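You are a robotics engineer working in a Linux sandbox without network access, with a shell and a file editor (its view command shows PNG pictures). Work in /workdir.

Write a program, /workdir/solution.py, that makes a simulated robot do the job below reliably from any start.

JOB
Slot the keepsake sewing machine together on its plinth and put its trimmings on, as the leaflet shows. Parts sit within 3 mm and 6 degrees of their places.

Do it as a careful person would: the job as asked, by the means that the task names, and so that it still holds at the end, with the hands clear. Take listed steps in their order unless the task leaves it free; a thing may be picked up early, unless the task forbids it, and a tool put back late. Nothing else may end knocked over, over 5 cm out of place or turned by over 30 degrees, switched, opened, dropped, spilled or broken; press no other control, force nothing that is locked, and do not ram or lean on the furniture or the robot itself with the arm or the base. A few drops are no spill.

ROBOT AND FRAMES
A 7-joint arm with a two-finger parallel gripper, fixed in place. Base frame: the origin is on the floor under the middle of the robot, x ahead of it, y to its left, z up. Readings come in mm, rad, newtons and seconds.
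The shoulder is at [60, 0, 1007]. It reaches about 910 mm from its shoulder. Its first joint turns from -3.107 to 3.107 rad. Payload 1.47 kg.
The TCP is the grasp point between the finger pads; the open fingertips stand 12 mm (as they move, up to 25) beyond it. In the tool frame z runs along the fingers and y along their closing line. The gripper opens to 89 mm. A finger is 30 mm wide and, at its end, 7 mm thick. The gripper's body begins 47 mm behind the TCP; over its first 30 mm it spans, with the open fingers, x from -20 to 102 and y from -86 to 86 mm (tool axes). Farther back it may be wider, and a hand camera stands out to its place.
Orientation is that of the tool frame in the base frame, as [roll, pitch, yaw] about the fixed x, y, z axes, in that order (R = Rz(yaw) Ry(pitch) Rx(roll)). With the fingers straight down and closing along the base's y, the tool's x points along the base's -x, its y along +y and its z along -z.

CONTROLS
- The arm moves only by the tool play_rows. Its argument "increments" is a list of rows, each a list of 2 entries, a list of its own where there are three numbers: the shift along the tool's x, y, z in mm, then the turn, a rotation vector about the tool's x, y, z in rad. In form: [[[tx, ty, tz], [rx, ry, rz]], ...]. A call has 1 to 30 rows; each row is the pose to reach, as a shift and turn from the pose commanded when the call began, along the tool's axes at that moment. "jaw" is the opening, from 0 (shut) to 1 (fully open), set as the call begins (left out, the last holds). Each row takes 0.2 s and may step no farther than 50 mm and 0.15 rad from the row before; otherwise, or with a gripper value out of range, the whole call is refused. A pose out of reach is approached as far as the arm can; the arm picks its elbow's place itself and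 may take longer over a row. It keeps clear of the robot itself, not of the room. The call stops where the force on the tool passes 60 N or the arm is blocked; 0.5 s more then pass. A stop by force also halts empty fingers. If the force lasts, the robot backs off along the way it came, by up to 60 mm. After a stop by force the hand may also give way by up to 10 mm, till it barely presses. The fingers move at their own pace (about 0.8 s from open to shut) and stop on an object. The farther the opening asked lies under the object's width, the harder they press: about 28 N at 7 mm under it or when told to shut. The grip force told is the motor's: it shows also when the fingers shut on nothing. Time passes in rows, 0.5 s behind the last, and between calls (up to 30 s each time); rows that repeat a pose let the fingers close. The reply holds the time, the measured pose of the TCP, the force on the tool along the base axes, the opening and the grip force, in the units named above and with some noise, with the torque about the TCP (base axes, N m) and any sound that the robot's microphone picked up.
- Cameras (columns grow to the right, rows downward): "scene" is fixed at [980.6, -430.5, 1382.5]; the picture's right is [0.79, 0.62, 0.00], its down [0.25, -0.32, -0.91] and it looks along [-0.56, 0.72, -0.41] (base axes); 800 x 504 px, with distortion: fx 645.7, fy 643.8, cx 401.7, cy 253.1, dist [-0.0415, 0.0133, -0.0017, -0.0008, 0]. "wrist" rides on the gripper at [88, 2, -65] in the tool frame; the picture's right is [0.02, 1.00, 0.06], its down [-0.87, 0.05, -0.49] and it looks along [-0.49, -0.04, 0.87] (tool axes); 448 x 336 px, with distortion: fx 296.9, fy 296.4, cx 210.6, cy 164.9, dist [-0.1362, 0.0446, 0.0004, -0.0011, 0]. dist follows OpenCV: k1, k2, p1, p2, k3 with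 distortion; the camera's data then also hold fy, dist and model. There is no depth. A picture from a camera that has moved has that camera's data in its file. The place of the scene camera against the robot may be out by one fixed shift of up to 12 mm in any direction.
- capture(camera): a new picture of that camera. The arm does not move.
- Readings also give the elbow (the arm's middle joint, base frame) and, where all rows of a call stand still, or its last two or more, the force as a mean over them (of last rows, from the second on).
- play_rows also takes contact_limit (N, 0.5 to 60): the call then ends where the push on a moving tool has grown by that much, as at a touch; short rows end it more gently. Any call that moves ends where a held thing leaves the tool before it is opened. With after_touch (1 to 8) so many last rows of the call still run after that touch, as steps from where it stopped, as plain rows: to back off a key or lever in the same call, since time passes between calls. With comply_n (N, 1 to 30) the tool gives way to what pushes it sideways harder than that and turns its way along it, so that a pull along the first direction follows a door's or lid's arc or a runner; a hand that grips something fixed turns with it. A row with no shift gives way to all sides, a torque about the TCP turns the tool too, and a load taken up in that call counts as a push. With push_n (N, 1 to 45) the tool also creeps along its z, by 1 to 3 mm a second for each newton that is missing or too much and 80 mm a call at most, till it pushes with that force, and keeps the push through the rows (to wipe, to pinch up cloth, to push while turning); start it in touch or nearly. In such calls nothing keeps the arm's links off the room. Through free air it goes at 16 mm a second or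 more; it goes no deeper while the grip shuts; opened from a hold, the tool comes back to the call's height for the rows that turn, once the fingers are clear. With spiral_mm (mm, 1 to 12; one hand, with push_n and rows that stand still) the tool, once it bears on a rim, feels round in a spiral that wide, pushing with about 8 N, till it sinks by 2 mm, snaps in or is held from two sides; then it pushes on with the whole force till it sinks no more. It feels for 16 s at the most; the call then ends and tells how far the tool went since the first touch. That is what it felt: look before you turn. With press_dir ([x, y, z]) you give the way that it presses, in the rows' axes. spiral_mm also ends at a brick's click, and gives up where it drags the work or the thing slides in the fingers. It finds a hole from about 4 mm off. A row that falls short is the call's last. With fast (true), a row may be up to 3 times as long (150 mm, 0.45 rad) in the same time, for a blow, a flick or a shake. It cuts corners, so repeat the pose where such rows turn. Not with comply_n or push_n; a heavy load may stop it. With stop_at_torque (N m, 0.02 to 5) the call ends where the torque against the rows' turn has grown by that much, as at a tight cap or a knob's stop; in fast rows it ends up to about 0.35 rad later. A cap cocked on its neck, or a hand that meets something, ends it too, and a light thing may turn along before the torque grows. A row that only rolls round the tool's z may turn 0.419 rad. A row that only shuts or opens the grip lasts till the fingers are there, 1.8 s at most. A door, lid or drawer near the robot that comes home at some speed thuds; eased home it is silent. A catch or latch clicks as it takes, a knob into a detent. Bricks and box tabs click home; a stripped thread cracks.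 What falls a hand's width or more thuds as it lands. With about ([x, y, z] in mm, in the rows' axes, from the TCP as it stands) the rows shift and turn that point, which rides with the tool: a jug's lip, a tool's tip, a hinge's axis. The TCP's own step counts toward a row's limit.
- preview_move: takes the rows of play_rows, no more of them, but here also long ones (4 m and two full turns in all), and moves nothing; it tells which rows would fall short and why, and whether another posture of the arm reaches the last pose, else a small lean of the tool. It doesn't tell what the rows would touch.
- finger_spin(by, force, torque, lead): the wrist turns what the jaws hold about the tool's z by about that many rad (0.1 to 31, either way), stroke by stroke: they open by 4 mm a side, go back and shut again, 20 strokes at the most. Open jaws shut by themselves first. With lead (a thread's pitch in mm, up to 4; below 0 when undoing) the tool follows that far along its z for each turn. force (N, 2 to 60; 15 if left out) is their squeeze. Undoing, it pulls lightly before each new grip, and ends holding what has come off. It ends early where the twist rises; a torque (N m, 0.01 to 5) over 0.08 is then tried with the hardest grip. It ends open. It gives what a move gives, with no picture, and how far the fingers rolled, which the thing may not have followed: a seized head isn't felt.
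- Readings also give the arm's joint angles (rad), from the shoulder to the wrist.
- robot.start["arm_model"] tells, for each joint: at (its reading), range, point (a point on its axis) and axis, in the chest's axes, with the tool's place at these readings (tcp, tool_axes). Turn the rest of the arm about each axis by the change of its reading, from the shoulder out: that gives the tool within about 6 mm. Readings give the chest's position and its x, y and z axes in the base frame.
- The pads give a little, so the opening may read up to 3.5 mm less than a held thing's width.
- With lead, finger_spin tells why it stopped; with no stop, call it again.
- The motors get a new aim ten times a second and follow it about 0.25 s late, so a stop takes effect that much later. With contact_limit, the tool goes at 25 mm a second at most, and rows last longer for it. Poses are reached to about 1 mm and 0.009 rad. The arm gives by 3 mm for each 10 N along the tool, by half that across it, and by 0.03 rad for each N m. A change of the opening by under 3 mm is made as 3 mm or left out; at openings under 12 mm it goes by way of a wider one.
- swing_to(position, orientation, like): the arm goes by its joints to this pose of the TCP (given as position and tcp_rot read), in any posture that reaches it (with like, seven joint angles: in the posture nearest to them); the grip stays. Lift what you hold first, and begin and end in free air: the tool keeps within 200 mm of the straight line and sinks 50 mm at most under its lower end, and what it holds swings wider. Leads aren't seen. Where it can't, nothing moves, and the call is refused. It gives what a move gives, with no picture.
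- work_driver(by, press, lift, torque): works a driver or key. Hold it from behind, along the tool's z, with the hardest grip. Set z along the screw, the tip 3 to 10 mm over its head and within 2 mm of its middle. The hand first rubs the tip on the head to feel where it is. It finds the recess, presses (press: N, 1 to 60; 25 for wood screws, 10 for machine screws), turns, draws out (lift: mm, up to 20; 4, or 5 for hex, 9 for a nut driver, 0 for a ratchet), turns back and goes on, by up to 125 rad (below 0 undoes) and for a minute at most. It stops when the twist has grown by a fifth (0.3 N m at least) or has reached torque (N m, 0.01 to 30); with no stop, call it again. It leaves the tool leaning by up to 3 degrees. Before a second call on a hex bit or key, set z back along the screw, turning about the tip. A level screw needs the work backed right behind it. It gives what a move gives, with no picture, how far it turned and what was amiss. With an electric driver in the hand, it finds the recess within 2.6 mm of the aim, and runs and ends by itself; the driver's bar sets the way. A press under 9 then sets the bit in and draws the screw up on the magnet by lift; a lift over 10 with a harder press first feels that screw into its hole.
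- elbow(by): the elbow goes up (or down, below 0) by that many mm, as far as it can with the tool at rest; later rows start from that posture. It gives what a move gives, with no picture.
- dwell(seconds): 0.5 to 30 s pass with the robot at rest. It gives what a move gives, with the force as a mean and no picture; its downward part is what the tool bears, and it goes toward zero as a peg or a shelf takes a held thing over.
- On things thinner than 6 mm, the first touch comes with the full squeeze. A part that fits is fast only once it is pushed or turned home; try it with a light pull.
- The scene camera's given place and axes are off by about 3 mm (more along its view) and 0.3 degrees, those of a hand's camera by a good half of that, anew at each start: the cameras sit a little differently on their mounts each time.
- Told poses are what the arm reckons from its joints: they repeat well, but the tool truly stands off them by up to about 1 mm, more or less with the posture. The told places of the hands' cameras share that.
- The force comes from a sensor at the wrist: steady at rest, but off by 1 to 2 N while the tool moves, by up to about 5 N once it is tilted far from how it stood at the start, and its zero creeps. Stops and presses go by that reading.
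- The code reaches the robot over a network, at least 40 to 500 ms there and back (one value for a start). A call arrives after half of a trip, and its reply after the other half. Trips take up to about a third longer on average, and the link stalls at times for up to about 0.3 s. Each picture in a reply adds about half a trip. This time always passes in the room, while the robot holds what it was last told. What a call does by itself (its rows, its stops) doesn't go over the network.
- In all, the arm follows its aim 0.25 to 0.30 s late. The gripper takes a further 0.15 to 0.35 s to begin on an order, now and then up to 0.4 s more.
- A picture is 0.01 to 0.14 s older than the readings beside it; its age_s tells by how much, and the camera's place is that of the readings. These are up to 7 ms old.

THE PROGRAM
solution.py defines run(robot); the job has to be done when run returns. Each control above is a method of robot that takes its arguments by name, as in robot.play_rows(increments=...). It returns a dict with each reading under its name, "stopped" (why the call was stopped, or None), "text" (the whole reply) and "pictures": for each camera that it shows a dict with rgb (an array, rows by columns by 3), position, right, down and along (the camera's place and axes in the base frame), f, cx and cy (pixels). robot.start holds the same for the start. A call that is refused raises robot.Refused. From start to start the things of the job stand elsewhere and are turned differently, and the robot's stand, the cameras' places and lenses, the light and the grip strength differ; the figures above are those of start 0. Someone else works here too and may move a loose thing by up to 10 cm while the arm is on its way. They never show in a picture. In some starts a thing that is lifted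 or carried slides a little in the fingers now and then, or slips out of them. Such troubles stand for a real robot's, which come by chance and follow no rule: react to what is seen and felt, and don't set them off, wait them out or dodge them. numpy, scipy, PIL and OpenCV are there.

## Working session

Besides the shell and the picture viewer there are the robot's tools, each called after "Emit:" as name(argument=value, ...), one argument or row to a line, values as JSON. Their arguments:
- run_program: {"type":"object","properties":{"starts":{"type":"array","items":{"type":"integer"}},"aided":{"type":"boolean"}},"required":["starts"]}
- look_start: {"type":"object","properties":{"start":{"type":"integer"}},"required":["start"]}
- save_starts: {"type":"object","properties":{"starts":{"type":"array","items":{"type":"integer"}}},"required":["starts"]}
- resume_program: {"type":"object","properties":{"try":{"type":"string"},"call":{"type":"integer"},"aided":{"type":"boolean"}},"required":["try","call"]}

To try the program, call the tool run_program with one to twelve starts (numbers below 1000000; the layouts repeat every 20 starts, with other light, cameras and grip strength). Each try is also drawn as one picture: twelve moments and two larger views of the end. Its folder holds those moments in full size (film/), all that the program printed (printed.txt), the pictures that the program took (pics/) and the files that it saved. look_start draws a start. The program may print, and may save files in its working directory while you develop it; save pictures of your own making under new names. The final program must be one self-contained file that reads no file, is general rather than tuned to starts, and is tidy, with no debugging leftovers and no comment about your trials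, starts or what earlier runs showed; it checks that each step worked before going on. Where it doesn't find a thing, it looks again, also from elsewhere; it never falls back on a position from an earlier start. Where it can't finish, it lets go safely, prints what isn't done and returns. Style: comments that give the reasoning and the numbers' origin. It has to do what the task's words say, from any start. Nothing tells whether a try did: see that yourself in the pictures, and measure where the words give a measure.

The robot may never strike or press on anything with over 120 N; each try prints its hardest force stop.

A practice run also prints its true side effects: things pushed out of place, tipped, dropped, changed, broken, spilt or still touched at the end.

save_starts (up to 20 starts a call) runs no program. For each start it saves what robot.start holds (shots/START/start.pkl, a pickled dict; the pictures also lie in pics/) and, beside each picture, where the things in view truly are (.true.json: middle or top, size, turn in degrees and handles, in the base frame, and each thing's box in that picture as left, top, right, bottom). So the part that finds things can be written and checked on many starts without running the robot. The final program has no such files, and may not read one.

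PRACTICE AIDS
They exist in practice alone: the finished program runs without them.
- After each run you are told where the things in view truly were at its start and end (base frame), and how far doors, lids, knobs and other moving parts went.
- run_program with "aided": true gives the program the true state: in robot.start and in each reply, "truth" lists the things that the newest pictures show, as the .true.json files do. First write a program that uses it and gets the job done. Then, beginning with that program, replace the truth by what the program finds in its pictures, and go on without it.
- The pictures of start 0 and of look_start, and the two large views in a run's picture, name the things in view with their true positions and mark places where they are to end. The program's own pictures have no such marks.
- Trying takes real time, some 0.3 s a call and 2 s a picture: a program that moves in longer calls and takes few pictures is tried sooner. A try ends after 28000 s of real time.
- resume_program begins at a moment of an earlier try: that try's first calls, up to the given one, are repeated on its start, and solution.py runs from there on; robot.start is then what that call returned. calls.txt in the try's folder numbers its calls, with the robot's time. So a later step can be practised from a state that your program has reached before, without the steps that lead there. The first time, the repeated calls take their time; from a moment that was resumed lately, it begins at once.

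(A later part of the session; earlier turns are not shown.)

```bash
cd /workdir && cat src/50_job.py
```

```text
# ------------------------------------------------------------- choosing a grip

# Where on the pads a pinch may lie: across them, back from their tip, and what that costs in mm of
# clearance.  A flat part on the table is only reached by the tip or, leaning, by a corner.
CONTACTS = [(0, 7, 0), (0, 4, 0.6), (9, 6, 0.6), (-9, 6, 0.6), (11, 4, 2.5), (-11, 4, 2.5),
            (0, 1.4, 4), (13, 1.7, 5), (-13, 1.7, 5)]
MOST_LEAN = 1.2               # beyond this the hand's body meets the table
STROKE = 35.0                 # of a nudge: enough to make room for a finger
HEADINGS = np.arange(-8, 8) * np.pi / 8
PINCH = (0, 0, 16)            # about where the pads hold a part, in the tool frame
FOOT = (0, 0, -5)             # about where a slot holds a plate, in the plate's frame
BACK_OFF = upright(z=-40)     # the straight run along the fingers before a grip and after letting go

Grip = namedtuple("Grip", "cost pose width opening")      # pose: the closed hand's, in the part's frame
Target = namedtuple("Target", "base poses entry")         # poses of the part, in the frame of the base


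def lean_of(hand):
    return np.pi - tilt_of(hand)


def grips_of(part, *ends):
    """The grips that do not lean too far at either end of a part's way (each a list of poses), cheapest first."""
    grips, ups = [], [np.array(places)[:, 2, :3] for places in ends]
    for rank, (x, z, way, width) in enumerate(part.kind.pinches):
        width *= part.scale
        for flip, angle in itertools.product((0,) if part.round else (0, np.pi), np.arange(-19, 21) * np.pi / 20):
            hand = pose(part.scale * np.array([x, 0, z])) @ way @ hand_pose((0, 0, 0), flip, angle)
            lean = max(np.arccos((-up @ hand[:3, 2]).max().clip(-1, 1)) for up in ups)
            for (across, back, cost), (play, tight) in itertools.product(CONTACTS, ((10, 0), (6, 0.5))):
                opening = max(13, round(width + play))       # under 12 mm the jaws go by way of a wider opening
                if lean < MOST_LEAN and opening < WIDEST:
                    grips.append(Grip(0.7 * rank + cost + tight + 2 * lean,
                                      hand @ upright(-across, 0, back - fingertip(width)), width, opening))
    return sorted(grips, key=lambda grip: grip.cost)


class Planner:
    """Rates hand poses among the things as they stand now, in mm of clearance less penalties."""

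    def __init__(self, bench, part):
        self.bench, self.arm, self.part, self.others = bench, bench.arm, part, bench.obstacles(part)

    def room(self, hand, gap):
        """Clearance up to 4 mm; away from the fingertips, where the model is rougher, more is asked for."""
        skin = self.arm.skin(gap)
        points, doubt = apply(hand, skin), np.clip((fingertip(gap) - skin[:, 2]) / 30, 1, 2.5)
        room = min(4, ((points[:, 2] - self.bench.level) / doubt).min(), self.bench.wall_room(points) / 2.5)
        for thing in self.others:
            if room > 0 and (near := thing.surrounds(points, 10)).any():
                room = min(room, (thing.distance(points[near]) / doubt[near]).min())
        return room

    def rate(self, place, grip, entry, to_beat):
        """How good the grip is with the part at that place; -inf if it is impossible or no better than `to_beat`."""
        hand, closed = place @ grip.pose, round(grip.width)
        if lean_of(hand) > MOST_LEAN or self.arm.slack(hand) < 0:
            return -np.inf
        steps = [(raised(hand, height), closed) for height in (0, entry + 8, 60)]
        steps += [(hand @ upright(z=-back), grip.opening) for back in (0, 20, 40)]
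        steps += [(raised(hand @ BACK_OFF, 40), grip.opening)]
        score = 4
        for step, gap in steps:
            score = min(score, self.room(step, gap))
            if score <= max(0, to_beat):
                return -np.inf
        skin, eye = self.part.at(place).skin(6), (hand @ BACK_OFF @ self.arm.mount)[:3, 3]
        hidden = np.any([thing.hides(skin, eye, -0.3) for thing in self.others], axis=0).mean()
        strain = max(self.arm.strain(hand), self.arm.strain(raised(hand @ BACK_OFF, 30)))
        return score - 2 * max(0, hidden - 0.3) - strain

    def best_place(self, places, grip, entry, to_beat, heading):
        """The best of the places for this grip, with a liking for a hand that leans least and stays near `heading`."""
        best, hands = (-np.inf, None), [place @ grip.pose for place in places]
        leans = np.array([lean_of(hand) for hand in hands])
        costs = 2 * (leans - leans.min()) + [0.15 * abs(wrap(yaw_of(hand) - heading)) for hand in hands]
        for i in np.argsort(costs):
            score = self.rate(places[i], grip, entry, max(to_beat, best[0]) + costs[i]) - costs[i]
            if score > best[0]:
                best = (score, places[i])
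        return best

    def stopover(self):
        """A place on the table, and the headings for a part lying there at which the hand can lean far over its top."""
        reaching = hand_pose((0, -25, 35), np.pi / 2, -1.1)
        options = []
        for spot in self.bench.clearings(self.part):
            ease = {yaw: self.room(hand, 70) - self.arm.strain(hand) for yaw in HEADINGS
                    for hand in [upright(*spot, yaw) @ reaching]}
            options.append((spot, [yaw for yaw in HEADINGS if ease[yaw] > 3.5]))
        spot, yaws = max(options, key=lambda option: min(len(option[1]), 4))
        return Body("table", REST, pose(spot)), yaws or HEADINGS

    def stroke(self, way):
        """Where the shut fingers can come down beside the part to push it that way, or None."""
        part, skin = self.part, self.arm.skin(0)
        leans = [(0, 0, 0), (0, -0.4, 0), (0, 0.3, 0), (0.4, 0, 0), (-0.4, 0, 0)]
        for aside, lean, yaw in itertools.product((0, 6, -6, 12, -12), leans, HEADINGS):
            hand = upright(yaw=yaw) @ pose(turn=lean) @ FINGERS_DOWN @ upright(z=-fingertip(0))
            hand = pose(part.middle + aside * np.cross(UP, way)) @ hand
            hand = raised(hand, max(part.middle[2] - 3, part.lowest + 1.2) - apply(hand, skin)[:, 2].min())
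            if self.room(hand, 0) < 1 or self.arm.strain(hand) > 1:
                continue
            touching = [back for back in range(0, 110, 3) if part.distance(apply(hand, skin) - back * way).min() < 1]
            start = pose(-(max(touching, default=0) + 5) * way) @ hand
            shifts = (0 * UP, 25 * UP, 50 * UP, STROKE / 2 * way, STROKE * way)
            if touching and min(self.room(pose(shift) @ start, 0) for shift in shifts) >= 1:
                return start
        return None

    def nudge(self):
        """How to push a hemmed-in part into the open, not off the table: (the hand's first pose, the way), or None."""
        part, skin = self.part, self.part.skin()
        fences = [other for other in self.others if other.skin(6)[:, 2].max() > part.lowest + 2]

        def freedom(way):
            gaps = [min(fence.distance(skin + step * way).min() for fence in fences)
                    for step in np.linspace(5, STROKE - 5, 5)]
            table_ahead = self.bench.table_share(part.middle + [2 * STROKE * way])[0]
            return min(gaps[-1], 20) + 3 * min(0, *gaps) + 60 * (table_ahead - 1)

        for way in sorted((upright(yaw=heading)[:3, 0] for heading in HEADINGS), key=freedom, reverse=True):
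            if freedom(way) > -10 and (start := self.stroke(way)) is not None:
                return start, way
        return None

    def transfer(self, target):
        """The grip that best suits both where the part lies and the target: (grip, the part's pose for it), or None."""
        part, alone = self.part, self.part.at(np.eye(4))
        if part.round and 0.1 < tilt_of(part.pose) < 3:
            part.pose = unspun(part.pose)
        sources = [part.pose @ twin for twin in part.kind.twins]
        goals = [target.base.pose @ place for place in target.poses]
        best, plan = -np.inf, None
        for grip in grips_of(part, sources, goals):
            if 3.7 - grip.cost < best:
                break
            # The open hand has to clear the part itself, too.
            spare = alone.distance(apply(grip.pose, self.arm.skin(grip.opening))).min()
            if spare < max(1.5, best + grip.cost):
                continue
            here, source = self.best_place(sources, grip, 12, best + grip.cost, yaw_of(self.arm.pose))
            if source is not None:
                there, _ = self.best_place(goals, grip, target.entry, best + grip.cost, yaw_of(source @ grip.pose))
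                if (score := min(spare, here, there) - grip.cost) > best:
                    best, plan = score, (grip, source)
        return plan


# --------------------------------------------------------------------- the job

# The lead-ins catch a part from about a millimetre off, so tries this far apart leave no gap.
PECKS = [(0, 0)] + [radius * np.array([np.cos(angle), np.sin(angle)]) for radius, count in ((1.1, 8), (2.3, 12))
                    for angle in 5 * np.arange(count) * 2 * np.pi / count]


class Job:
    def __init__(self, robot):
        self.bench = Bench(robot)
        self.arm = self.bench.arm
        self.held = self.taken = None          # pose of the part in the tool frame: now, and as it was picked up

    def targets(self, part):
        """The part's seat, then stopovers from which it can be taken anew, the handiest first."""
        bench, plinth = self.bench, self.bench.plinth
        seat = inv(plinth.pose) @ plinth.frame(*part.seat)
        targets = [Target(plinth, [seat @ twin for twin in part.kind.twins], part.entry)]
        if slots := bench.free_slots(part):
            targets.append(Target(bench.stand, [inv(bench.stand.pose) @ place for place in slots], 12))
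        # Set down on its edge, a plate drops flat; another part drops onto its foot from a small tilt.
        if part.kind.slots:
            tilts = (np.pi / 2, 1.0, 0.3)
        else:
            tilts = (0, 0.5, np.pi / 2, np.pi) if part.round else (0, 0.5, 0.8, 1.1, DECK_OVER)
        spot, handy = Planner(bench, part).stopover()
        for tilt in tilts:
            yaws = handy if part.kind.slots or tilt > 1.2 else HEADINGS
            tilted = [part.at(upright(yaw=yaw) @ pose(turn=(tilt, 0, 0)) @ way) for yaw in yaws for way in TWO_WAYS]
            if norm((part.middle - spot.middle)[:2]) < 30:       # lying here as it does was of no use
                tilted = [twin for twin in tilted if norm((twin.pose - part.pose)[:3, 2]) > 0.6] or tilted
            targets.append(Target(spot, [pose(-np.r_[twin.middle[:2], twin.lowest]) @ twin.pose for twin in tilted], 0))
        return targets

    def pick(self, part, grip):
        arm, bench = self.arm, self.bench
        ready = part.pose @ grip.pose @ BACK_OFF
        # A plate is edge on from above, so there is a picture from beside it, too; more if the part will be hidden.
        if bench.hidden(part, ready) > 0.6:
            views = bench.look_round(part, 2)
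        else:
            inward = np.sign(ready[:3, 1] @ (arm.shoulder - ready[:3, 3]))
            views = [bench.look_from(ready @ upright(0, 50 * inward, -30))]
        arm.set_gap(grip.opening)
        bench.travel(ready)
        arm.go([ready], 15)
        views.append(bench.look())
        seen = views[-1].sees(part.skin(6), bench.things(part)).mean() > 0.5
        if not bench.track(part, views) or seen and support([part], views[-1:], bench.things(part)) < FOUND / 2:
            raise Setback(f"the {part.name} is not where it was")
        if part.solids is HEAD_PLATE and bench.is_the_wheel(part, views):
            raise Setback("the hand wheel was taken for the head plate")
        hand = part.pose @ grip.pose
        # Heights are known to about 2 mm.
        # So the fingers come in 4 mm over the ground, and feel for it if they are to graze it.
        clearance = apply(hand, arm.skin(round(grip.width)))[:, 2].min() - part.lowest
        above = raised(hand, np.clip(4 - clearance, 0, 3))
        arm.go([above @ upright(z=-28)], 8)
        if arm.feel(above, hand[:3, 2], 5) > 2.5 / np.cos(lean_of(hand)):
            raise Setback(f"the fingers met something beside the {part.name}")
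        if clearance < 4:
            arm.feel(raised(hand, -5 if clearance < 1.2 else 0), UP, 3)
        # A frail part cracks when it is squashed by 5 mm;
        # with the jaws set 4.5 mm under its width it is held with about 10 N.
        arm.set_gap(max(0, grip.width - 4.5) if part.kind.frail else 0)
        # The pads give, so the opening may read up to 3.5 mm short.
        if not (arm.holds and grip.width - 4 < arm.gap < grip.width + 2.5):
            raise Setback(f"the fingers missed the {part.name}")
        # Closing squares the part to the pads and centres it between them.
        held = inv(arm.pose) @ part.pose
        self.held = about(PINCH, np.cross((held @ grip.pose)[:3, 1], (0, 1, 0))) @ held
        self.held[1, 3] -= apply(self.held @ grip.pose, PINCH)[1]
        self.taken = self.held
        hand, part.pose = arm.pose, arm.pose @ self.held
        if part.kind.slots and tilt_of(part.pose) < 0.2:       # aslant in its slot, a plate would take the stand along
            hand = about(part.point(FOOT), np.cross(part.pose[:3, 2], UP)) @ hand
        arm.go([hand, raised(hand, 16)], 5)

    def nudge(self, part):
        """Push a part that no grip reaches a little way with the shut fingers."""
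        arm, plan = self.arm, Planner(self.bench, part).nudge()
        if not plan:
            raise Setback(f"the fingers cannot get at the {part.name}")
        start, way = plan
        arm.set_gap(0)
        self.bench.travel(raised(start, 50))
        arm.feel(start, UP, 3)
        arm.feel(pose(STROKE * way) @ arm.pose, way, 4)
        arm.go([pose(-3 * way) @ arm.pose, pose(50 * UP - 3 * way) @ arm.pose], 8)
        arm.set_gap(WIDEST / 2)
        self.bench.hunt(part, [part.middle + STROKE * way], [])

    def check_hold(self, part, views):
        """See whether the part has slid down between the pads or, unless it is round, turned in them."""
        hand, others = self.arm.pose, self.bench.things(part)
        part.pose = hand @ self.held
        if not self.arm.holds:
            raise Setback(f"the {part.name} has slipped out")
        level = unit(np.cross(hand[:3, 1], UP))
        axes = np.array([level, hand[:3, 1], np.cross(level, hand[:3, 1])]).T
        _, share = best_fit([part.at(part.pose)], views, others, (0.15, 0.1, 0.15, 0, 0.001, 0), axes=axes, reach=4)
        stretches = np.split(np.array([(x, 0, z) for z in np.arange(-24, 3, 1.5) for x in (-1, 0, 1)]) @ axes.T, 6)
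        swings = [about(apply(hand, PINCH), angle * hand[:3, 1]) for angle in np.arange(-10, 11) / 20]
        if part.solids is DECK:       # its two pins do not keep it square to the pads
            swings += [about(part.middle, angle * part.pose[:3, 2]) for angle in np.arange(-7, 8) / 20]
        else:                         # it may have tipped in its slot as the fingers came in
            swings += [about(part.point(FOOT), angle * hand[:3, 1]) for angle in np.arange(-3, 4) / 20]
        # A plate is edge on to the hand's camera, so its slide gains little support.  More is asked of a swing,
        # and the more the smaller the part, since its few edges can fit by chance.
        slide = [np.eye(4)], (0.15, 0.1, 2, 0, 0.001, 0), 0.02
        swing = swings, (0.5, 0.1, 2, 0, 0.02, 0.02 * (part.solids is DECK)), 2.5 / part.radius
        for turns, leeway, gain in [slide] if part.round else [slide, swing]:
            turned = [part.at(turn @ part.pose) for turn in turns]
            rated = [best_shift(twin, views, shifts, 2) for twin in turned for shifts in stretches]
            guesses = [guess for _, guess in sorted(rated, key=lambda guess: -guess[0])[:4]]
            moved, better = best_fit([part.at(part.pose), *guesses], views, others, leeway, axes=axes)
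            change = norm(moved.skin(6) - part.skin(6), axis=1).max()       # under 1.8 mm it is the pictures' error
            # No push is hard enough to drive the part far up between the pads.
            risen = (apply(moved.pose @ inv(self.taken), PINCH) - apply(hand, PINCH))[2]
            if better > max(FOUND, share + gain) and change > 1.8 and risen < 3.5:
                share, self.held = better - gain, inv(hand) @ moved.pose
        part.pose = hand @ self.held

    def take_aim(self, part, base):
        """Look at the part in the hand, and at the machine or stand under it."""
        bench = self.bench
        views = [bench.look(), bench.look("scene")]
        self.check_hold(part, views)
        if base is bench.plinth:
            if not bench.track_machine(views[:1]):
                bench.find_machine(views)
            if not part.seat[2]:       # the parts on the plinth have play, and being nearer they would outweigh it
                plinth = base.at(base.pose)
                refine([plinth], views[:1], bench.things(base), (2, 2, 0.05, 0, 0, 0.02), reach=8)
                bench.move_machine(plinth.pose)
        elif base is bench.stand:
            bench.track_stand(views[:1])

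    def bring(self, part, grip, target):
        """Carry the part to just over the target; returns the pose it is to have in the base's frame, or None."""
        arm, base = self.arm, target.base
        for _ in range(3):
            part.pose = arm.pose @ self.held
            goals = [base.pose @ place for place in target.poses]
            _, goal = Planner(self.bench, part).best_place(goals, grip, target.entry, -np.inf, yaw_of(arm.pose))
            if goal is None:
                break
            place = inv(base.pose) @ goal
            self.bench.travel(raised(goal, target.entry + 25) @ inv(self.held), part)
            self.take_aim(part, base)
            if norm((base.pose @ place - goal)[:3, 3]) < 6:
                return place
        return None

    def press(self, home):
        """Push for as long as the part sinks; returns how far above `home` the hand ends."""
        # Up to half the grip force, the pads do not slide.
        height, force = np.inf, float(np.clip(self.arm.state["gripper_force"] / 2, 4, 10))
        while True:
            self.arm.feel(raised(home, -4), UP, force)       # at home, that leaves about 5 N
            before, height = height, self.arm.pose[2, 3] - home[2, 3]
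            if height < 1.2 or height > before - 0.4:
                return height

    def insert(self, part, target, place):
        """Lower the part by feel; where it bears too early, try again a little aside.  True once it is down."""
        arm, heights = self.arm, []

        def home(aside):
            hand = target.base.pose @ place @ inv(self.held)
            return pose(apply(upright(yaw=yaw_of(hand)), (*aside, 0))) @ hand

        # Aim is taken from low down, unless the machine comes between the camera and the part there.
        hidden = {lift: self.bench.hidden(part.at(hand @ self.held), hand, part)
                  for lift in (7, 30, 55, 80) for hand in [raised(home((0, 0)), target.entry + lift)]}
        lift = min(lift for lift in hidden if hidden[lift] < hidden[80] + 0.3)
        for aside in PECKS:
            # The last move before the picture goes down, as the next will: that takes up the joints' play.
            arm.go([raised(home(aside), target.entry + lift + more) for more in (5, 0)], 5)
            self.take_aim(part, target.base)
            arm.go([raised(home(aside), target.entry + 4)], 3)
            height = self.press(home(aside))
            # The heights may be out by some millimetres.
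            # Where the deepest tries end alike, more and more of an unseen slide is believed.
            doubt = 4 + 0.5 * len(heights) * (abs(height - min(heights, default=np.inf)) < 1)
            if height < min(doubt, target.entry - 3.5) or not target.entry:
                # What may still stand proud gets a firm push;
                # on the deck's thin pins the pads first slide down to its plate.
                if target.base is self.bench.plinth and (height > 1.2 or part.solids is DECK):
                    arm.feel(raised(home(aside), height - 12), UP, 14)
                return True
            heights.append(height)
            arm.go([raised(arm.pose, max(5, target.entry + 5 - height))], 4)
        return False

    def let_go(self, opening):
        self.held = None
        self.arm.set_gap(opening)
        with suppress(OutOfReach):
            self.arm.go([self.arm.pose @ BACK_OFF], 8)

    def withdraw(self):
        """After a setback: set down what is still in the hand, and get the hand clear."""
        arm = self.arm
        with suppress(Setback):
            if self.held is not None and arm.holds and "left the tool" not in arm.state["text"]:
                arm.feel(raised(arm.pose, self.bench.level - arm.pose[2, 3]), UP, 4)
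        with suppress(Setback):
            self.let_go(max(14, arm.gap + 6))
            arm.go([arm.within_reach(raised(arm.pose, max(0, self.bench.level + 180 - arm.pose[2, 3])), 0)], 25)

    def sits(self, part, views):
        """Whether the pictures show the part in its place, well within the 3 mm and 6 degrees that are allowed."""
        bench = self.bench
        bench.track_machine(views)
        seated = part.at(bench.plinth.frame(*part.seat))
        rock = 0.03       # a plate's play in its slot
        guesses = [part.at(raised(seated.pose, height) @ pose(turn=(angle, 0, 0))) for height in (0, 4, 8)
                   for angle in (0, -rock, rock)]
        play = 0.05 if part.solids is DECK else 1       # sideways; without any, the deck's height is the easier to see
        found, share = best_fit(guesses, views, bench.things(part), (play, play, 1.5, rock, rock, 0.003))
        there = share > FOUND and norm(found.middle - seated.middle) < 1.2 + play and tilt_of(found.pose) < 0.07
        if there:
            part.pose = seated.pose
        return there

    def move_part(self, part):
        """One go at a part: to its seat if a grip allows, else to a stopover.  True if it then sits."""
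        bench, planner, targets = self.bench, Planner(self.bench, part), self.targets(part)
        while not (plan := planner.transfer(targets[0])):
            targets.pop(0)
            if not targets:
                self.nudge(part)
                return False
        grip, part.pose = plan
        self.pick(part, grip)
        for target in targets:
            with suppress(OutOfReach):
                place = self.bring(part, grip, target)
                if place is not None and self.insert(part, target, place):
                    break
        else:
            raise Setback(f"there is no place to put the {part.name} down")
        part.pose = target.base.pose @ place
        self.let_go(grip.opening)
        if target.base is not bench.plinth:
            bench.hunt(part, [part.middle], [])
            return False
        if self.sits(part, [bench.look(), bench.look("scene")]) or self.sits(part, bench.look_round(part, 2)):
            return True
        raise Setback(f"the {part.name} does not sit right")

    def fit(self, part):
        """Bring a part to its place, looking for it anew after each setback."""
        bench, surprised = self.bench, part.pose is None
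        last_seen, hunts = bench.plinth.point(part.seat[:3]), 0
        for _ in range(12):
            try:
                if surprised:
                    part.pose, hunts = None, hunts + 1
                    overviews = bench.take_stock(min(hunts, 3))
                    close = bench.hunt(part, [last_seen] if part.pose is None else [part.middle, last_seen], overviews)
                    surprised, hunts = False, 0
                    if norm((part.pose - bench.plinth.frame(*part.seat))[:2, 3]) < 3 and self.sits(part, close):
                        break
                if self.move_part(part):
                    break
            except Setback as setback:
                print(f"Looking again: {setback}.")
                surprised = True
                if part.pose is not None:
                    last_seen = part.middle if self.held is None else part.at(self.arm.pose @ self.held).middle
                self.withdraw()
        else:
            raise Setback(f"the {part.name} could not be put in its place")
        bench.machine.append(part)

    def inspect(self):
        """A last look all round.  A part that has been knocked off since is fitted again, unless others rest on it."""
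        bench = self.bench
        views = bench.look_round(bench.plinth, 4, 280)
        if not bench.track_machine(views):
            bench.find_machine(views)
        for part in bench.parts:
            if not self.sits(part, views) and not self.sits(part, bench.look_round(part, 3)):
                bench.machine.remove(part)
                if any(other.seat[2] > part.seat[2] and part.distance(other.skin()).min() < 1 for other in bench.parts):
                    raise Setback(f"the {part.name} no longer sits right, and other parts rest on it")
                part.pose = None
                self.fit(part)


def run(robot):
    job = Job(robot)
    bench = job.bench
    try:
        bench.survey()
        for part in bench.parts:
            job.fit(part)
        job.inspect()
    except Setback as setback:
        missing = [part.name for part in bench.parts if part not in bench.machine]
        print(f"Stopped: {setback}.  Not done: {', '.join(missing)}.")
    with suppress(Setback):
        bench.travel(job.arm.home)
```

```bash
cd /workdir && cat src/40_bench.py
```

```text
# ---------------------------------------------- the table and what stands on it

TABLE_HEIGHT = 740.0      # an ordinary table; only the first search begins there
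HEADROOM = 14.0           # kept over everything on the way
LITTER = 20.0             # height of small things that may stand unnoticed on the table
LEFTMOST = 1.75           # bearing beyond which the arm meets the robot's own post
# Pictures of these places and of the plinth cover this kit's end of the table.
TABLE_PLACES = [(-280, 20), (-250, -160), (200, -170), (260, 40)]
DECK_OVER = np.pi - 0.66  # upside down, the deck rests on one edge and its pins: atan(18 / 23) short of half a turn


def lying(part):
    """The tilts in which a part comes to rest on a flat top."""
    if part.round:
        return [pose(turn=(0, angle, 0)) for angle in (0, np.pi / 2, np.pi)]
    angle = np.pi / 2 if part.kind.slots else DECK_OVER
    return [pose(turn=(way * angle, 0, 0)) for way in (0, 1, -1)]


def leaning(part):
    """Tilts in steps of about 0.35 rad, for a part that leans on something."""
    twins = len(part.kind.twins)
    return [pose(turn=(0, tilt, 0)) @ upright(yaw=spin) for tilt in np.linspace(0, np.pi, 11)
            for spin in np.linspace(0, 2 * np.pi / twins, 1 + int(18 * np.sin(tilt) / twins), endpoint=False)]


def right_way_round(part, views, others):
    """Choose among the poses that share most of a match's outline: end for end or, if it is the wheel, spun anyhow."""
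    solid, place = part.placed()[0]
    hub, step = (part.point(HUB), 0.15) if part.solids is WHEEL else (apply(place, solid.skin(3)).mean(axis=0), np.pi)
    fits = [best_fit([part.at(about(hub, angle * part.pose[:3, 1]) @ part.pose)], views, others, FREE)
            for angle in np.arange(0, 2 * np.pi, step)]
    if part.solids is DECK:       # a pose that hides its pins loses no support, so they are asked alone
        pins = [evidence([Body("pins", DECK[1:], deck.pose, deck.scale)], views, [deck, *others]) for deck, _ in fits]
        return fits[np.argmax([np.sum(weights - CHANCE) for weights in pins])]
    return max(fits, key=lambda fit: fit[1])


class Bench:
    """Knows where things are, keeps that up to date, and moves the hand about over them."""

    def __init__(self, robot):
        self.robot, self.arm = robot, Arm(robot)
        self.cameras = {name: Camera(picture, name == "wrist") for name, picture in robot.start["pictures"].items()}
        self.level = TABLE_HEIGHT
        self.plinth = Body("plinth", PLINTH, scale=0.96, colour="wood")
        self.stand, self.rest = Body("parts stand", STAND, colour="teal"), Body("rest", REST, scale=0.93, colour="grey")
        self.leaflets, self.bare = [], None   # this kit's leaflet and its neighbour; the map of the bare table
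        self.parts = [Part(*step) for step in STEPS]
        self.machine = [self.plinth]          # and the parts that sit in their places

    def things(self, *but):
        return [thing for thing in [self.plinth, self.stand, self.rest, *self.leaflets, *self.parts]
                if thing.pose is not None and thing not in but]

    def obstacles(self, *but):
        """A plate that has not been found may stand in any of its slots."""
        missing = [part for part in self.parts if part.pose is None]
        return self.things(*but) + [part.at(place) for part in missing for place in self.free_slots(part)]

    def view(self, name, picture):
        return View(self.cameras[name], picture, self.arm.hand(round(self.arm.gap)).at(self.arm.pose))

    def look(self, name="wrist"):
        if name == "wrist":
            self.arm.settle()
        return self.view(name, self.robot.capture(camera=name)["pictures"][name])

    # ......................................................... getting about

    def terrain(self, *but):
        """A function that tells how far points must rise to keep their headroom, also sideways."""
        heights = np.full((800, 800), self.level + LITTER, np.float32)

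        def cells(points):
            return tuple((points[:, :2] / CELL + 400.5).astype(int).clip(0, 799).T)

        for thing in self.obstacles(*but):
            skin = thing.skin()
            np.maximum.at(heights, cells(skin), skin[:, 2])
        heights = cv2.dilate(heights, cv2.getStructuringElement(cv2.MORPH_ELLIPSE, (9, 9))) + HEADROOM
        return lambda points: (heights[cells(points)] - points[:, 2]).max()

    def wall_room(self, points):
        """How far the points keep in front of the leaflet's back, some 8 mm behind which the wall begins."""
        return min((leaflet.scale * leaflet.high[1] - apply(inv(leaflet.pose), points)[:, 1].max()
                    for leaflet in self.leaflets[:1]), default=np.inf)

    def allowed(self, hand, points):
        """The nearest pose that is within reach and keeps the points (tool frame) off the wall."""
        lack = HEADROOM - self.wall_room(apply(hand, points))
        return self.arm.within_reach(pose(-lack * self.leaflets[0].pose[:3, 1]) @ hand if lack > 0 else hand, 40)

    def way(self, target, turn, points, rise, low):
        """Poses that lead over the terrain to the target, with that turn about the vertical."""
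        start = self.arm.pose
        course = [start] + [self.allowed(place, points) for place in self.arm.course(start, target, 10, turn, 0.06)]
        needed = np.array([place[2, 3] + rise(apply(place, points)) for place in course])
        lowest = min(start[2, 3], target[2, 3]) if low else [place[2, 3] for place in course]
        needed = np.maximum(ndimage.maximum_filter1d(needed, 3), lowest)
        needed[[0, -1]] = np.maximum(needed[[0, -1]], (start[2, 3], target[2, 3]))
        needed = np.minimum(np.maximum.accumulate(needed), np.maximum.accumulate(needed[::-1])[::-1])
        return [raised(place, height - place[2, 3]) for place, height in zip(course, needed)]

    def aloft(self, hand):
        """The hand turned as it is, with its middle higher than the leaflet and half way from the robot to the wall."""
        middle = apply(hand, (0, 0, -130))
        facing = upright(*self.arm.shoulder[:2], self.level, min(self.arm.bearing(middle), LEFTMOST))
        return pose(apply(facing, (380, 0, 420)) - middle) @ hand

    def travel(self, target, load=None):
        """Take the hand, and the part in it, to the target or as low over it as is free all round.

        A part is never carried higher than need be.  The hand turns the long way round where the joints call for it.
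        """
        arm, rise = self.arm, self.terrain(load)
        points = arm.skin(round(arm.gap))
        if load:
            points = np.vstack([points, apply(inv(arm.pose), load.skin())])

        def cross(end, most_overrun=np.inf):
            turn = wrap(yaw_of(end) - yaw_of(arm.pose))
            way = self.way(end, turn, points, rise, bool(load))
            if arm.overrun(way):
                way = min([way] + [self.way(end, turn + extra, points, rise, bool(load))
                                   for extra in (-2 * np.pi, 2 * np.pi)], key=arm.overrun)
            there = False
            with suppress(OutOfReach):
                if arm.overrun(way) < most_overrun:
                    arm.go(way, 20 if load else 35)
                    there = True
            arm.lift_elbow(not load and rise(apply(arm.pose, points)) < -70)
            return there

        if (cross(target, 0.4) or cross(target, 0.1)) and (load or not arm.flipped):
            return
        # Only another posture helps.  The change may swing the hand by 200 mm, so it is made high up.
        cross(self.aloft(arm.pose))
        if rise(apply(arm.pose, points)) < -70:
            arm.swing(self.aloft(target), self.allowed(target, points))
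        if not cross(target):
            raise OutOfReach("the arm fell short")

    def viewpoint(self, point, heading, distance, lean=0.0):
        """The hand's pose that sets its camera on the point, from `heading` off the arm's bearing."""
        hand = hand_pose((0, 0, 0), self.arm.bearing(point) + heading, lean)
        # The point lies a little high in the picture, clear of the fingers.
        hand[:3, 3] = point - apply(hand @ self.arm.mount, (0, -0.1 * distance, distance))
        return hand

    def hidden(self, thing, hand, *but):
        """The share of a thing that others hide from the camera, with the hand at that pose."""
        skin, eye = thing.skin(max(6, round(thing.radius / 8))), (hand @ self.arm.mount)[:3, 3]
        screens = [self.arm.hand(round(self.arm.gap)).at(hand), *self.things(thing, *but)]
        return np.any([screen.hides(skin, eye, -0.3) for screen in screens], axis=0).mean()

    def look_from(self, place):
        with suppress(OutOfReach):       # a picture from nearby will do
            self.travel(place)
        return self.look()

    def look_round(self, thing, count, distance=200):
        """Pictures of a thing from the free sides on which least of it is hidden."""
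        arm, rise, options = self.arm, self.terrain(), []
        points = arm.skin(round(arm.gap))
        for heading, lean in itertools.product(np.linspace(-2.5, 2.5, 11), (0.45, 0.1, -0.25, -0.6)):
            hand = self.viewpoint(thing.middle, heading, distance, lean)
            aim = unit((hand @ arm.mount)[:3, 3] - thing.middle)
            hand = self.allowed(pose(aim * max(0, rise(apply(hand, points)))) @ hand, points)
            hand = raised(hand, max(0, rise(apply(hand, points))))
            if (angles := arm.joints_for(hand)) is not None:
                eye = (hand @ arm.mount)[:3, 3]
                side = unit(eye - thing.middle)
                # A thing leaves the picture 0.4 rad off the aim; flat views show the table poorly.
                cost = (3 * self.hidden(thing, hand) + norm(eye - thing.middle) / 150
                        + 10 * max(0, norm(side - aim) - 0.2) + 2 * max(0, 0.75 - side[2]))
                if thing is self.stand:       # its plates show their faces to the front
                    cost += 5 * max(0, 0.55 + side @ thing.pose[:3, 1])
                options.append((cost + arm.strain(hand), hand, side, angles[6]))
        views = []
        for _ in range(count):
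            now = arm.state["joint angles"][6]
            _, hand, side, _ = min(options, key=lambda option: option[0] + 0.12 * abs(option[3] - now))
            views.append(self.look_from(hand))
            options = [(cost + 4 * max(0, 0.7 - norm(other - side)), place, other, roll)
                       for cost, place, other, roll in options]
        return views

    def look_at_stand(self):
        return [] if self.stand.pose is None else self.look_round(self.stand, 1, 300)

    def overviews(self, places, count=1):
        """So many pictures from high up of each place, given as (x, y) from the middle of the leaflet's foot."""
        patches = [Body("patch", STAND, self.leaflets[0].frame(x, y, BOARD / 2), 0.6) for x, y in places]
        return [view for patch in patches for view in self.look_round(patch, count, 360)]

    # ......................................................... the first look

    def survey(self):
        """Find everything, and measure the kit's scale, the table's height and the cameras' errors."""
        plinth, wrist, scene = self.plinth, self.cameras["wrist"], self.cameras["scene"]
        views = self.find_plinth()
        # Seen from all sides, the plinth shows up the camera's error.  At 260 mm the fingers clear the stand's plates.
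        close = [self.viewpoint(plinth.middle, heading, 260, lean)
                 for heading, lean in ((2.2, 0), (0.8, -0.4), (-0.8, -0.4), (-2.2, 0))]
        views += [self.look_from(raised(hand, max(0, self.level + 150 - hand[2, 3]))) for hand in close]
        views += self.overviews(TABLE_PLACES[1:])
        for reach in (10, 4):
            refine([plinth], views, [], UNSURE, 0.03, {wrist: (2, 2, 3, 0.004, 0.004, 0.004)}, reach)
        plinth.pose = upright(*plinth.pose[:3, 3], yaw_of(plinth.pose))
        self.level = plinth.lowest
        self.find_leaflets(views)
        self.map_table(views)
        for thing in [self.stand, *self.parts]:
            thing.scale = plinth.scale
        self.find_stand(views)
        views += self.look_at_stand()
        self.find_standing([*self.parts, self.rest], views)
        # The sides are alike.  The nearer one goes first, since the hand may have to lean over its slot for the other.
        sides = [part for part in self.things() if part.solids is SIDE]
        places = sorted((side.pose for side in sides), key=lambda place: self.arm.radius(place[:3, 3]))
        for side, place in zip(sides, places):
            side.pose = place

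        overview = self.look("scene")
        steps = np.arange(-20, 21, 2)       # this camera's errors add up to 20 mm at the plinth
        shifts = np.array(list(itertools.product(steps, steps, [0]))) @ overview.pose[:3, :3].T
        scene.fix = pose((plinth.middle - best_shift(plinth, [overview], shifts, 4)[1].middle) @ overview.pose[:3, :3])
        refine(self.things(*self.leaflets, self.rest), [overview], [], FIXED, 0,
               {scene: (5, 5, 10, 0.006, 0.006, 0.006)})

    def find_plinth(self):
        """Sweep the camera over each place where the first pictures show wood, till plinth and leaflet are seen."""
        arm, plinth, top = self.arm, self.plinth, [TABLE_HEIGHT + BOARD]
        first = [self.view(*picture) for picture in self.robot.start["pictures"].items()]
        for spot, heading in itertools.product(blobs(plinth, first, [], arm.shoulder, 800, top, 3), (2.0, -2.0)):
            bearings = np.minimum(arm.bearing(spot) + np.array([0.65, 0.25, -0.15, -0.55]), LEFTMOST)
            # The sweep runs along an arc at the middle of the arm's reach.
            arc_points = [apply(upright(*arm.shoulder[:2], TABLE_HEIGHT, bearing), (530, 0, 0)) for bearing in bearings]
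            views = [self.look_from(self.viewpoint(point, heading, 400)) for point in arc_points]
            found, share = search(plinth, views, [], blobs(plinth, views, [], spot, 400, top, 2), ONE_WAY, UNSURE)
            if share > 1.5 * FOUND:
                plinth.pose, self.level = found.pose, found.lowest
                self.find_leaflets(views)
                if self.leaflets:
                    return views
        raise Setback("the plinth and its leaflet are nowhere to be seen")

    def find_leaflets(self, views):
        """The leaflet marks out the table and the wall, and serves as a white card."""
        if leaflet := find_leaflet(views, self.level, self.plinth.middle, self.arm.bearing(self.plinth.middle)):
            # Another kit's leaflet stands roughly in line on its left, from where the table between them ends.
            gap = leaflet.point([[(x, 60, 0) for x in np.arange(-250, -420, -CELL)]])
            bare = ndimage.median_filter(overhead(views, "table", gap)[0].max(axis=0)[0], 3) > 0.5
            end = -250 - CELL * np.cumprod(bare).sum()
            self.leaflets = [leaflet, Body("leaflet", LEAFLET, leaflet.frame(end - 215, -15, 0), 1.1)]
            paper = paper_tint(leaflet, views)
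            for camera in self.cameras.values():
                camera.paper = paper

    def find_stand(self, views):
        """The teal sides give the grey stand away, and tell its back."""
        stand, others = self.stand, self.things()
        most = FOUND
        for teal in blobs(stand, views, others, self.plinth.middle, 500, [self.level + 60], 2):
            found, share = search(stand, views, others, around(teal), ONE_WAY, FLAT, self.level)
            if share > most:
                stand.pose, most = self.rested(found) @ TWO_WAYS[int(apply(inv(found.pose), teal)[1] < 0)], share

    def map_table(self, views):
        points = grid((*self.plinth.middle[:2], self.level), 480)
        self.bare = points, overhead(views, "table", points)[0].max(axis=0) > 0.7

    def table(self):
        """Where the map has table, bare or with things on it."""
        points, bare = self.bare
        # This closes bites up to the deck's size.
        table = ndimage.distance_transform_edt(ndimage.distance_transform_edt(~bare) < 12) >= 12
        for board in {self.plinth, self.stand} & {*self.things()}:
            table |= board.surrounds(points.reshape(-1, 3), 10).reshape(table.shape)
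        return ndimage.binary_fill_holes(table)

    def table_share(self, spots, width=75):
        """How much of a square round each spot is table."""
        points, bare = self.bare
        column, row = np.rint((spots - points[0, 0])[:, :2] / CELL).astype(int).clip(0, len(bare) - 1).T
        return ndimage.uniform_filter(self.table().astype(float), round(width / CELL))[row, column]

    def strangers(self, thing):
        """Places where something unknown, no wider than the thing, covers the table; nearest to the plinth first."""
        points, bare = self.bare
        covered = self.table() & ~bare
        for other in self.things(thing):
            covered[covered] = other.distance(points[covered]) > 8
        depth = CELL * ndimage.distance_transform_edt(covered)
        patches, count = ndimage.label(covered)
        middles = ndimage.maximum_position(depth, patches, range(1, count + 1))
        return sorted((points[cell] + 10 * UP for cell in middles if 1.5 * CELL < depth[cell] < thing.radius),
                      key=lambda spot: norm(spot - self.plinth.middle))

    def credit(self, found, share, views, others):
        """What a match's support is worth, given where it lies."""
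        # The round parts share many edges, the spools all but their thread's: the one that fits best is the one.
        rivals = [part.at(found.pose) for part in self.parts if share and found.round and part.round]
        if not share or any(support([rival], views, others) > share + 0.01 for rival in rivals):
            return 0
        skin, height = found.skin(), found.lowest - self.level
        gap = min([height] + [other.distance(skin).min() for other in others if other not in self.leaflets])
        if height < -4 or gap > 4:       # it is sunk or it floats, unless something unnoticed bears it
            share *= 0.7 * (0 < height < LITTER)
        # Beyond the table, corners of other things mimic small parts.
        if found.round and self.table_share(skin, CELL).mean() < 0.7:
            share *= 0.5
        shown = max(view.sees(found.skin(6), others).mean() for view in views)
        return share * min(1, 3 * shown)       # a few edges can fit by chance

    def free_slots(self, part):
        places = [self.stand.frame(*slot) @ way for slot in part.kind.slots
                  for way in TWO_WAYS if self.stand.pose is not None]
        return [place for place in places
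                if all(norm(other.pose[:3, 3] - place[:3, 3]) > 20 for other in self.things(part))]

    def standing_matches(self, thing, views):
        """Matches for a plate in the stand's slots, or for a small thing on the table, the likeliest first."""
        others = self.things()
        if thing is not self.rest and thing.kind.slots:
            yield best_fit([thing.at(place) for place in self.free_slots(thing)], views, others, FLAT)
            return
        spots = blobs(thing, views, others, self.plinth.middle, 450, [self.level + 15], 60)
        # A part may stand at the table's edge; for the rest, that grey edge itself would pass.
        spots = spots[self.table_share(spots) > (0.6 if thing is self.rest else 0.1)][:16]
        for spot in [*spots, *self.strangers(thing)]:       # from straight above, a spool shows none of its thread
            if thing is self.rest:            # it lies on either side, and has a size of its own
                yield search(thing, views, others, [spot], [np.eye(4), ON_EDGE], FLAT, self.level, growth=0.08)
            elif thing.solids is DECK:        # it may lean on the rest
                yield search(thing, views, others, [spot], ONE_WAY, FREE)
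            else:
                yield search(thing, views, others, [spot], ONE_WAY, FLAT, self.level)

    def find_standing(self, things, views):
        # The rest's end would pass for the thimble.
        for thing in sorted(things, key=lambda thing: thing.colour == "silver"):
            best, most = None, FOUND
            for found, share in self.standing_matches(thing, views):
                if (credit := self.credit(found, share, views, self.things())) > most:
                    best, most = found, credit
                if most > SURE:
                    break
            if best:
                thing.pose, thing.scale = self.rested(best), best.scale

    # ......................................................... keeping track

    def rested(self, thing):
        """The thing's pose, laid true where it all but lies flat on the table or a board."""
        axes = (unspun(thing.pose) if thing.round else thing.pose)[:3, :3].T
        turn = np.cross(max([*axes, *-axes], key=lambda axis: axis[2]), UP)
        if norm(turn) * thing.radius > 4.5:       # more than the pictures can mistake a rim's height by
            return thing.pose
        flat = thing.at(about(thing.middle, turn) @ thing.pose)
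        gap = min((level - flat.lowest for level in (self.level, self.plinth.pose[2, 3])), key=abs)
        return raised(flat.pose, gap) if abs(gap) < 2.5 else thing.pose

    def track(self, thing, views):
        """Correct a thing's pose from new pictures; False if it is not there."""
        tries = [([0], FLAT if tilt_of(thing.pose) < 0.03 else FREE)]
        if thing in self.parts and thing.kind.slots:       # a plate can be knocked aslant in its slot
            tries.append(([-0.06, 0.06, -0.12, 0.12], (2, 2, 1, 0.03, 0.06, 0.02)))
        for angles, leeway in tries:
            guesses = [thing.at(thing.pose @ pose(turn=(angle, 0, 0))) for angle in angles]
            found, share = best_fit(guesses, views, self.things(thing), leeway)
            if share > FOUND:
                thing.pose = found.pose if leeway is FLAT else self.rested(found)
                return True
        return False

    def is_the_wheel(self, plate, views):
        """Edge on and from afar, the wheel can pass for the head plate; close by, the right outline clearly wins."""
        wheel = next(part for part in self.parts if part.solids is WHEEL)
        others = self.things(plate, wheel)
        guess = wheel.at(raised(plate.pose, plate.lowest - wheel.at(plate.pose).lowest))
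        found, share = best_fit([guess], views, others, FLAT)
        mistaken = wheel not in self.machine and share > support([plate], views, others) + 0.05
        if mistaken:
            wheel.pose = found.pose
        return mistaken

    def track_machine(self, views):
        """The plinth is loose and gives way a little at each part; False if it is not there."""
        twins, others = [body.at(body.pose) for body in self.machine], self.things(*self.machine)
        refine(twins, views, others, (5, 5, 0.3, 0, 0, 0.1), reach=10)
        there = board_is_there(twins, views, others)
        if there:
            self.move_machine(twins[0].pose)
        return there

    def move_machine(self, place):
        motion = place @ inv(self.plinth.pose)
        for body in self.machine:
            body.pose = motion @ body.pose

    def find_machine(self, views):
        """Look for the plinth and what is on it, as one thing, round where it was."""
        plinth, others = self.plinth, self.things(*self.machine)
        solids = PLINTH + [solid.moved(upright(*part.seat)) for part in self.machine[1:] for solid in part.solids]
        whole = Body("machine", solids, plinth.pose, plinth.scale)
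        found, share = search(whole, views, others, around(whole.middle), ONE_WAY, FLAT, self.level)
        if share < FOUND:
            raise Setback("the plinth is nowhere to be seen")
        self.move_machine(found.pose)

    def track_stand(self, views):
        """Follow the stand, and the plates in it, also if it has been shoved."""
        stand, before = self.stand, self.stand.pose
        loose = self.things(stand, self.rest, *self.machine, *self.leaflets)
        plates = [part for part in loose if part.kind.slots and tilt_of(part.pose) < 0.15
                  and stand.distance(part.skin()).min() < -3]
        if not (self.track(stand, views) and board_is_there([stand], views, self.things(stand))):
            others = self.things(stand, *plates)
            found, share = search(stand, views, others, around(stand.middle), ONE_WAY, FLAT, self.level)
            if share > FOUND:
                stand.pose = self.rested(found) @ TWO_WAYS[int(found.pose[:3, 0] @ before[:3, 0] < 0)]
        for plate in plates:
            plate.pose = stand.pose @ inv(before) @ plate.pose

    def take_stock(self, sides):
        """After a surprise: look over the whole table again, from so many sides.  Returns the pictures."""
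        self.arm.set_gap(WIDEST)
        views = self.overviews(TABLE_PLACES, sides) + self.look_round(self.plinth, 2, 330)
        self.map_table(views)
        if not self.track_machine(views):
            self.find_machine(views)
        if self.stand.pose is None:
            self.find_stand(views)
        else:
            self.track_stand(views)
        views += self.look_at_stand()
        loose = [thing for thing in [*self.parts, self.rest] if thing not in self.machine]
        for thing in loose:
            if thing.pose is not None and not self.track(thing, views):
                thing.pose = None
        self.find_standing([thing for thing in loose if thing.pose is None], views)
        return views

    def clearings(self, part):
        """Bare places on the table; first those that are roomy, near the part and within easy reach."""
        points, bare = self.bare
        bare = bare.copy()
        for thing in self.things(part):
            for height in (8, 40):
                bare[bare] = thing.distance(points[bare] + height * UP) > 2
        room = ndimage.distance_transform_edt(np.pad(bare, 1))[1:-1, 1:-1] * CELL
        merit = (np.minimum(room, part.radius + 45) - 0.03 * norm(points - part.middle, axis=2)
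                 - 0.1 * abs(self.arm.radius(points) - 500))
        for _ in range(6):
            spot = points.reshape(-1, 3)[merit.argmax()]
            merit[norm(points - spot, axis=2) < 40] = -np.inf
            yield spot

    def identify(self, part, views, centre):
        """The best match for a part that lies anyhow round a place: (the part there, its support)."""
        others, top = self.things(part), self.plinth.pose[2, 3]
        places = [self.plinth.frame(*part.seat), *self.free_slots(part)]
        best, most = best_fit([part.at(place) for place in places], views, others, FLAT)
        spots = blobs(part, views, others, centre, 100, self.level + np.arange(5, 130, 8), 12)
        spots = [*spots[self.table_share(spots, 30) > 0.3], centre][:3]
        rests = [(lying(part), self.level), (lying(part), top), (leaning(part), None)]
        for (tilts, level), spot in itertools.product(rests, spots):
            if most < 1.2 * SURE:
                found, share = search(part, views, others, [spot], tilts, FREE, level)
                if share > FOUND / 2:
                    found, share = right_way_round(found, views, others)
                if (credit := self.credit(found, share, views, others)) > most:
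                    best, most = found, credit
        return best, most

    def hunt(self, part, near, overviews):
        """Look closely for a part at the places given, then wherever the overviews show its colour.

        Returns the pictures of it.
        """
        spots, best = [np.r_[spot[:2], self.level + BOARD] for spot in near], (FOUND, None, None)
        if overviews:
            heights, rise = self.level + np.arange(5, 130, 12), self.terrain(*self.leaflets)
            coloured = blobs(part, overviews, self.things(part), self.plinth.middle, 480, heights, 40)
            coloured = coloured[self.table_share(coloured) > 0.1]
            coloured = [spot for spot in coloured if rise(spot[None]) > -part.radius][:6]       # not in mid-air
            spots += sorted(coloured, key=lambda spot: norm(spot - spots[-1])) + self.strangers(part)[:3]
        while spots and best[0] < 0.8 * SURE:
            part.pose = pose(spots[0])            # to be kept clear of meanwhile
            views = self.look_round(part, 3, 190 + part.radius)
            found, share = self.identify(part, views, spots[0])
            best = max(best, (share, found, views), key=lambda match: match[0])
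            spots = [spot for spot in spots if norm((spot - spots[0])[:2]) > 50]
        part.pose = best[1] and self.rested(best[1])
        if part.pose is None:
            raise Setback(f"the {part.name} is nowhere to be seen")
        return best[2]
```

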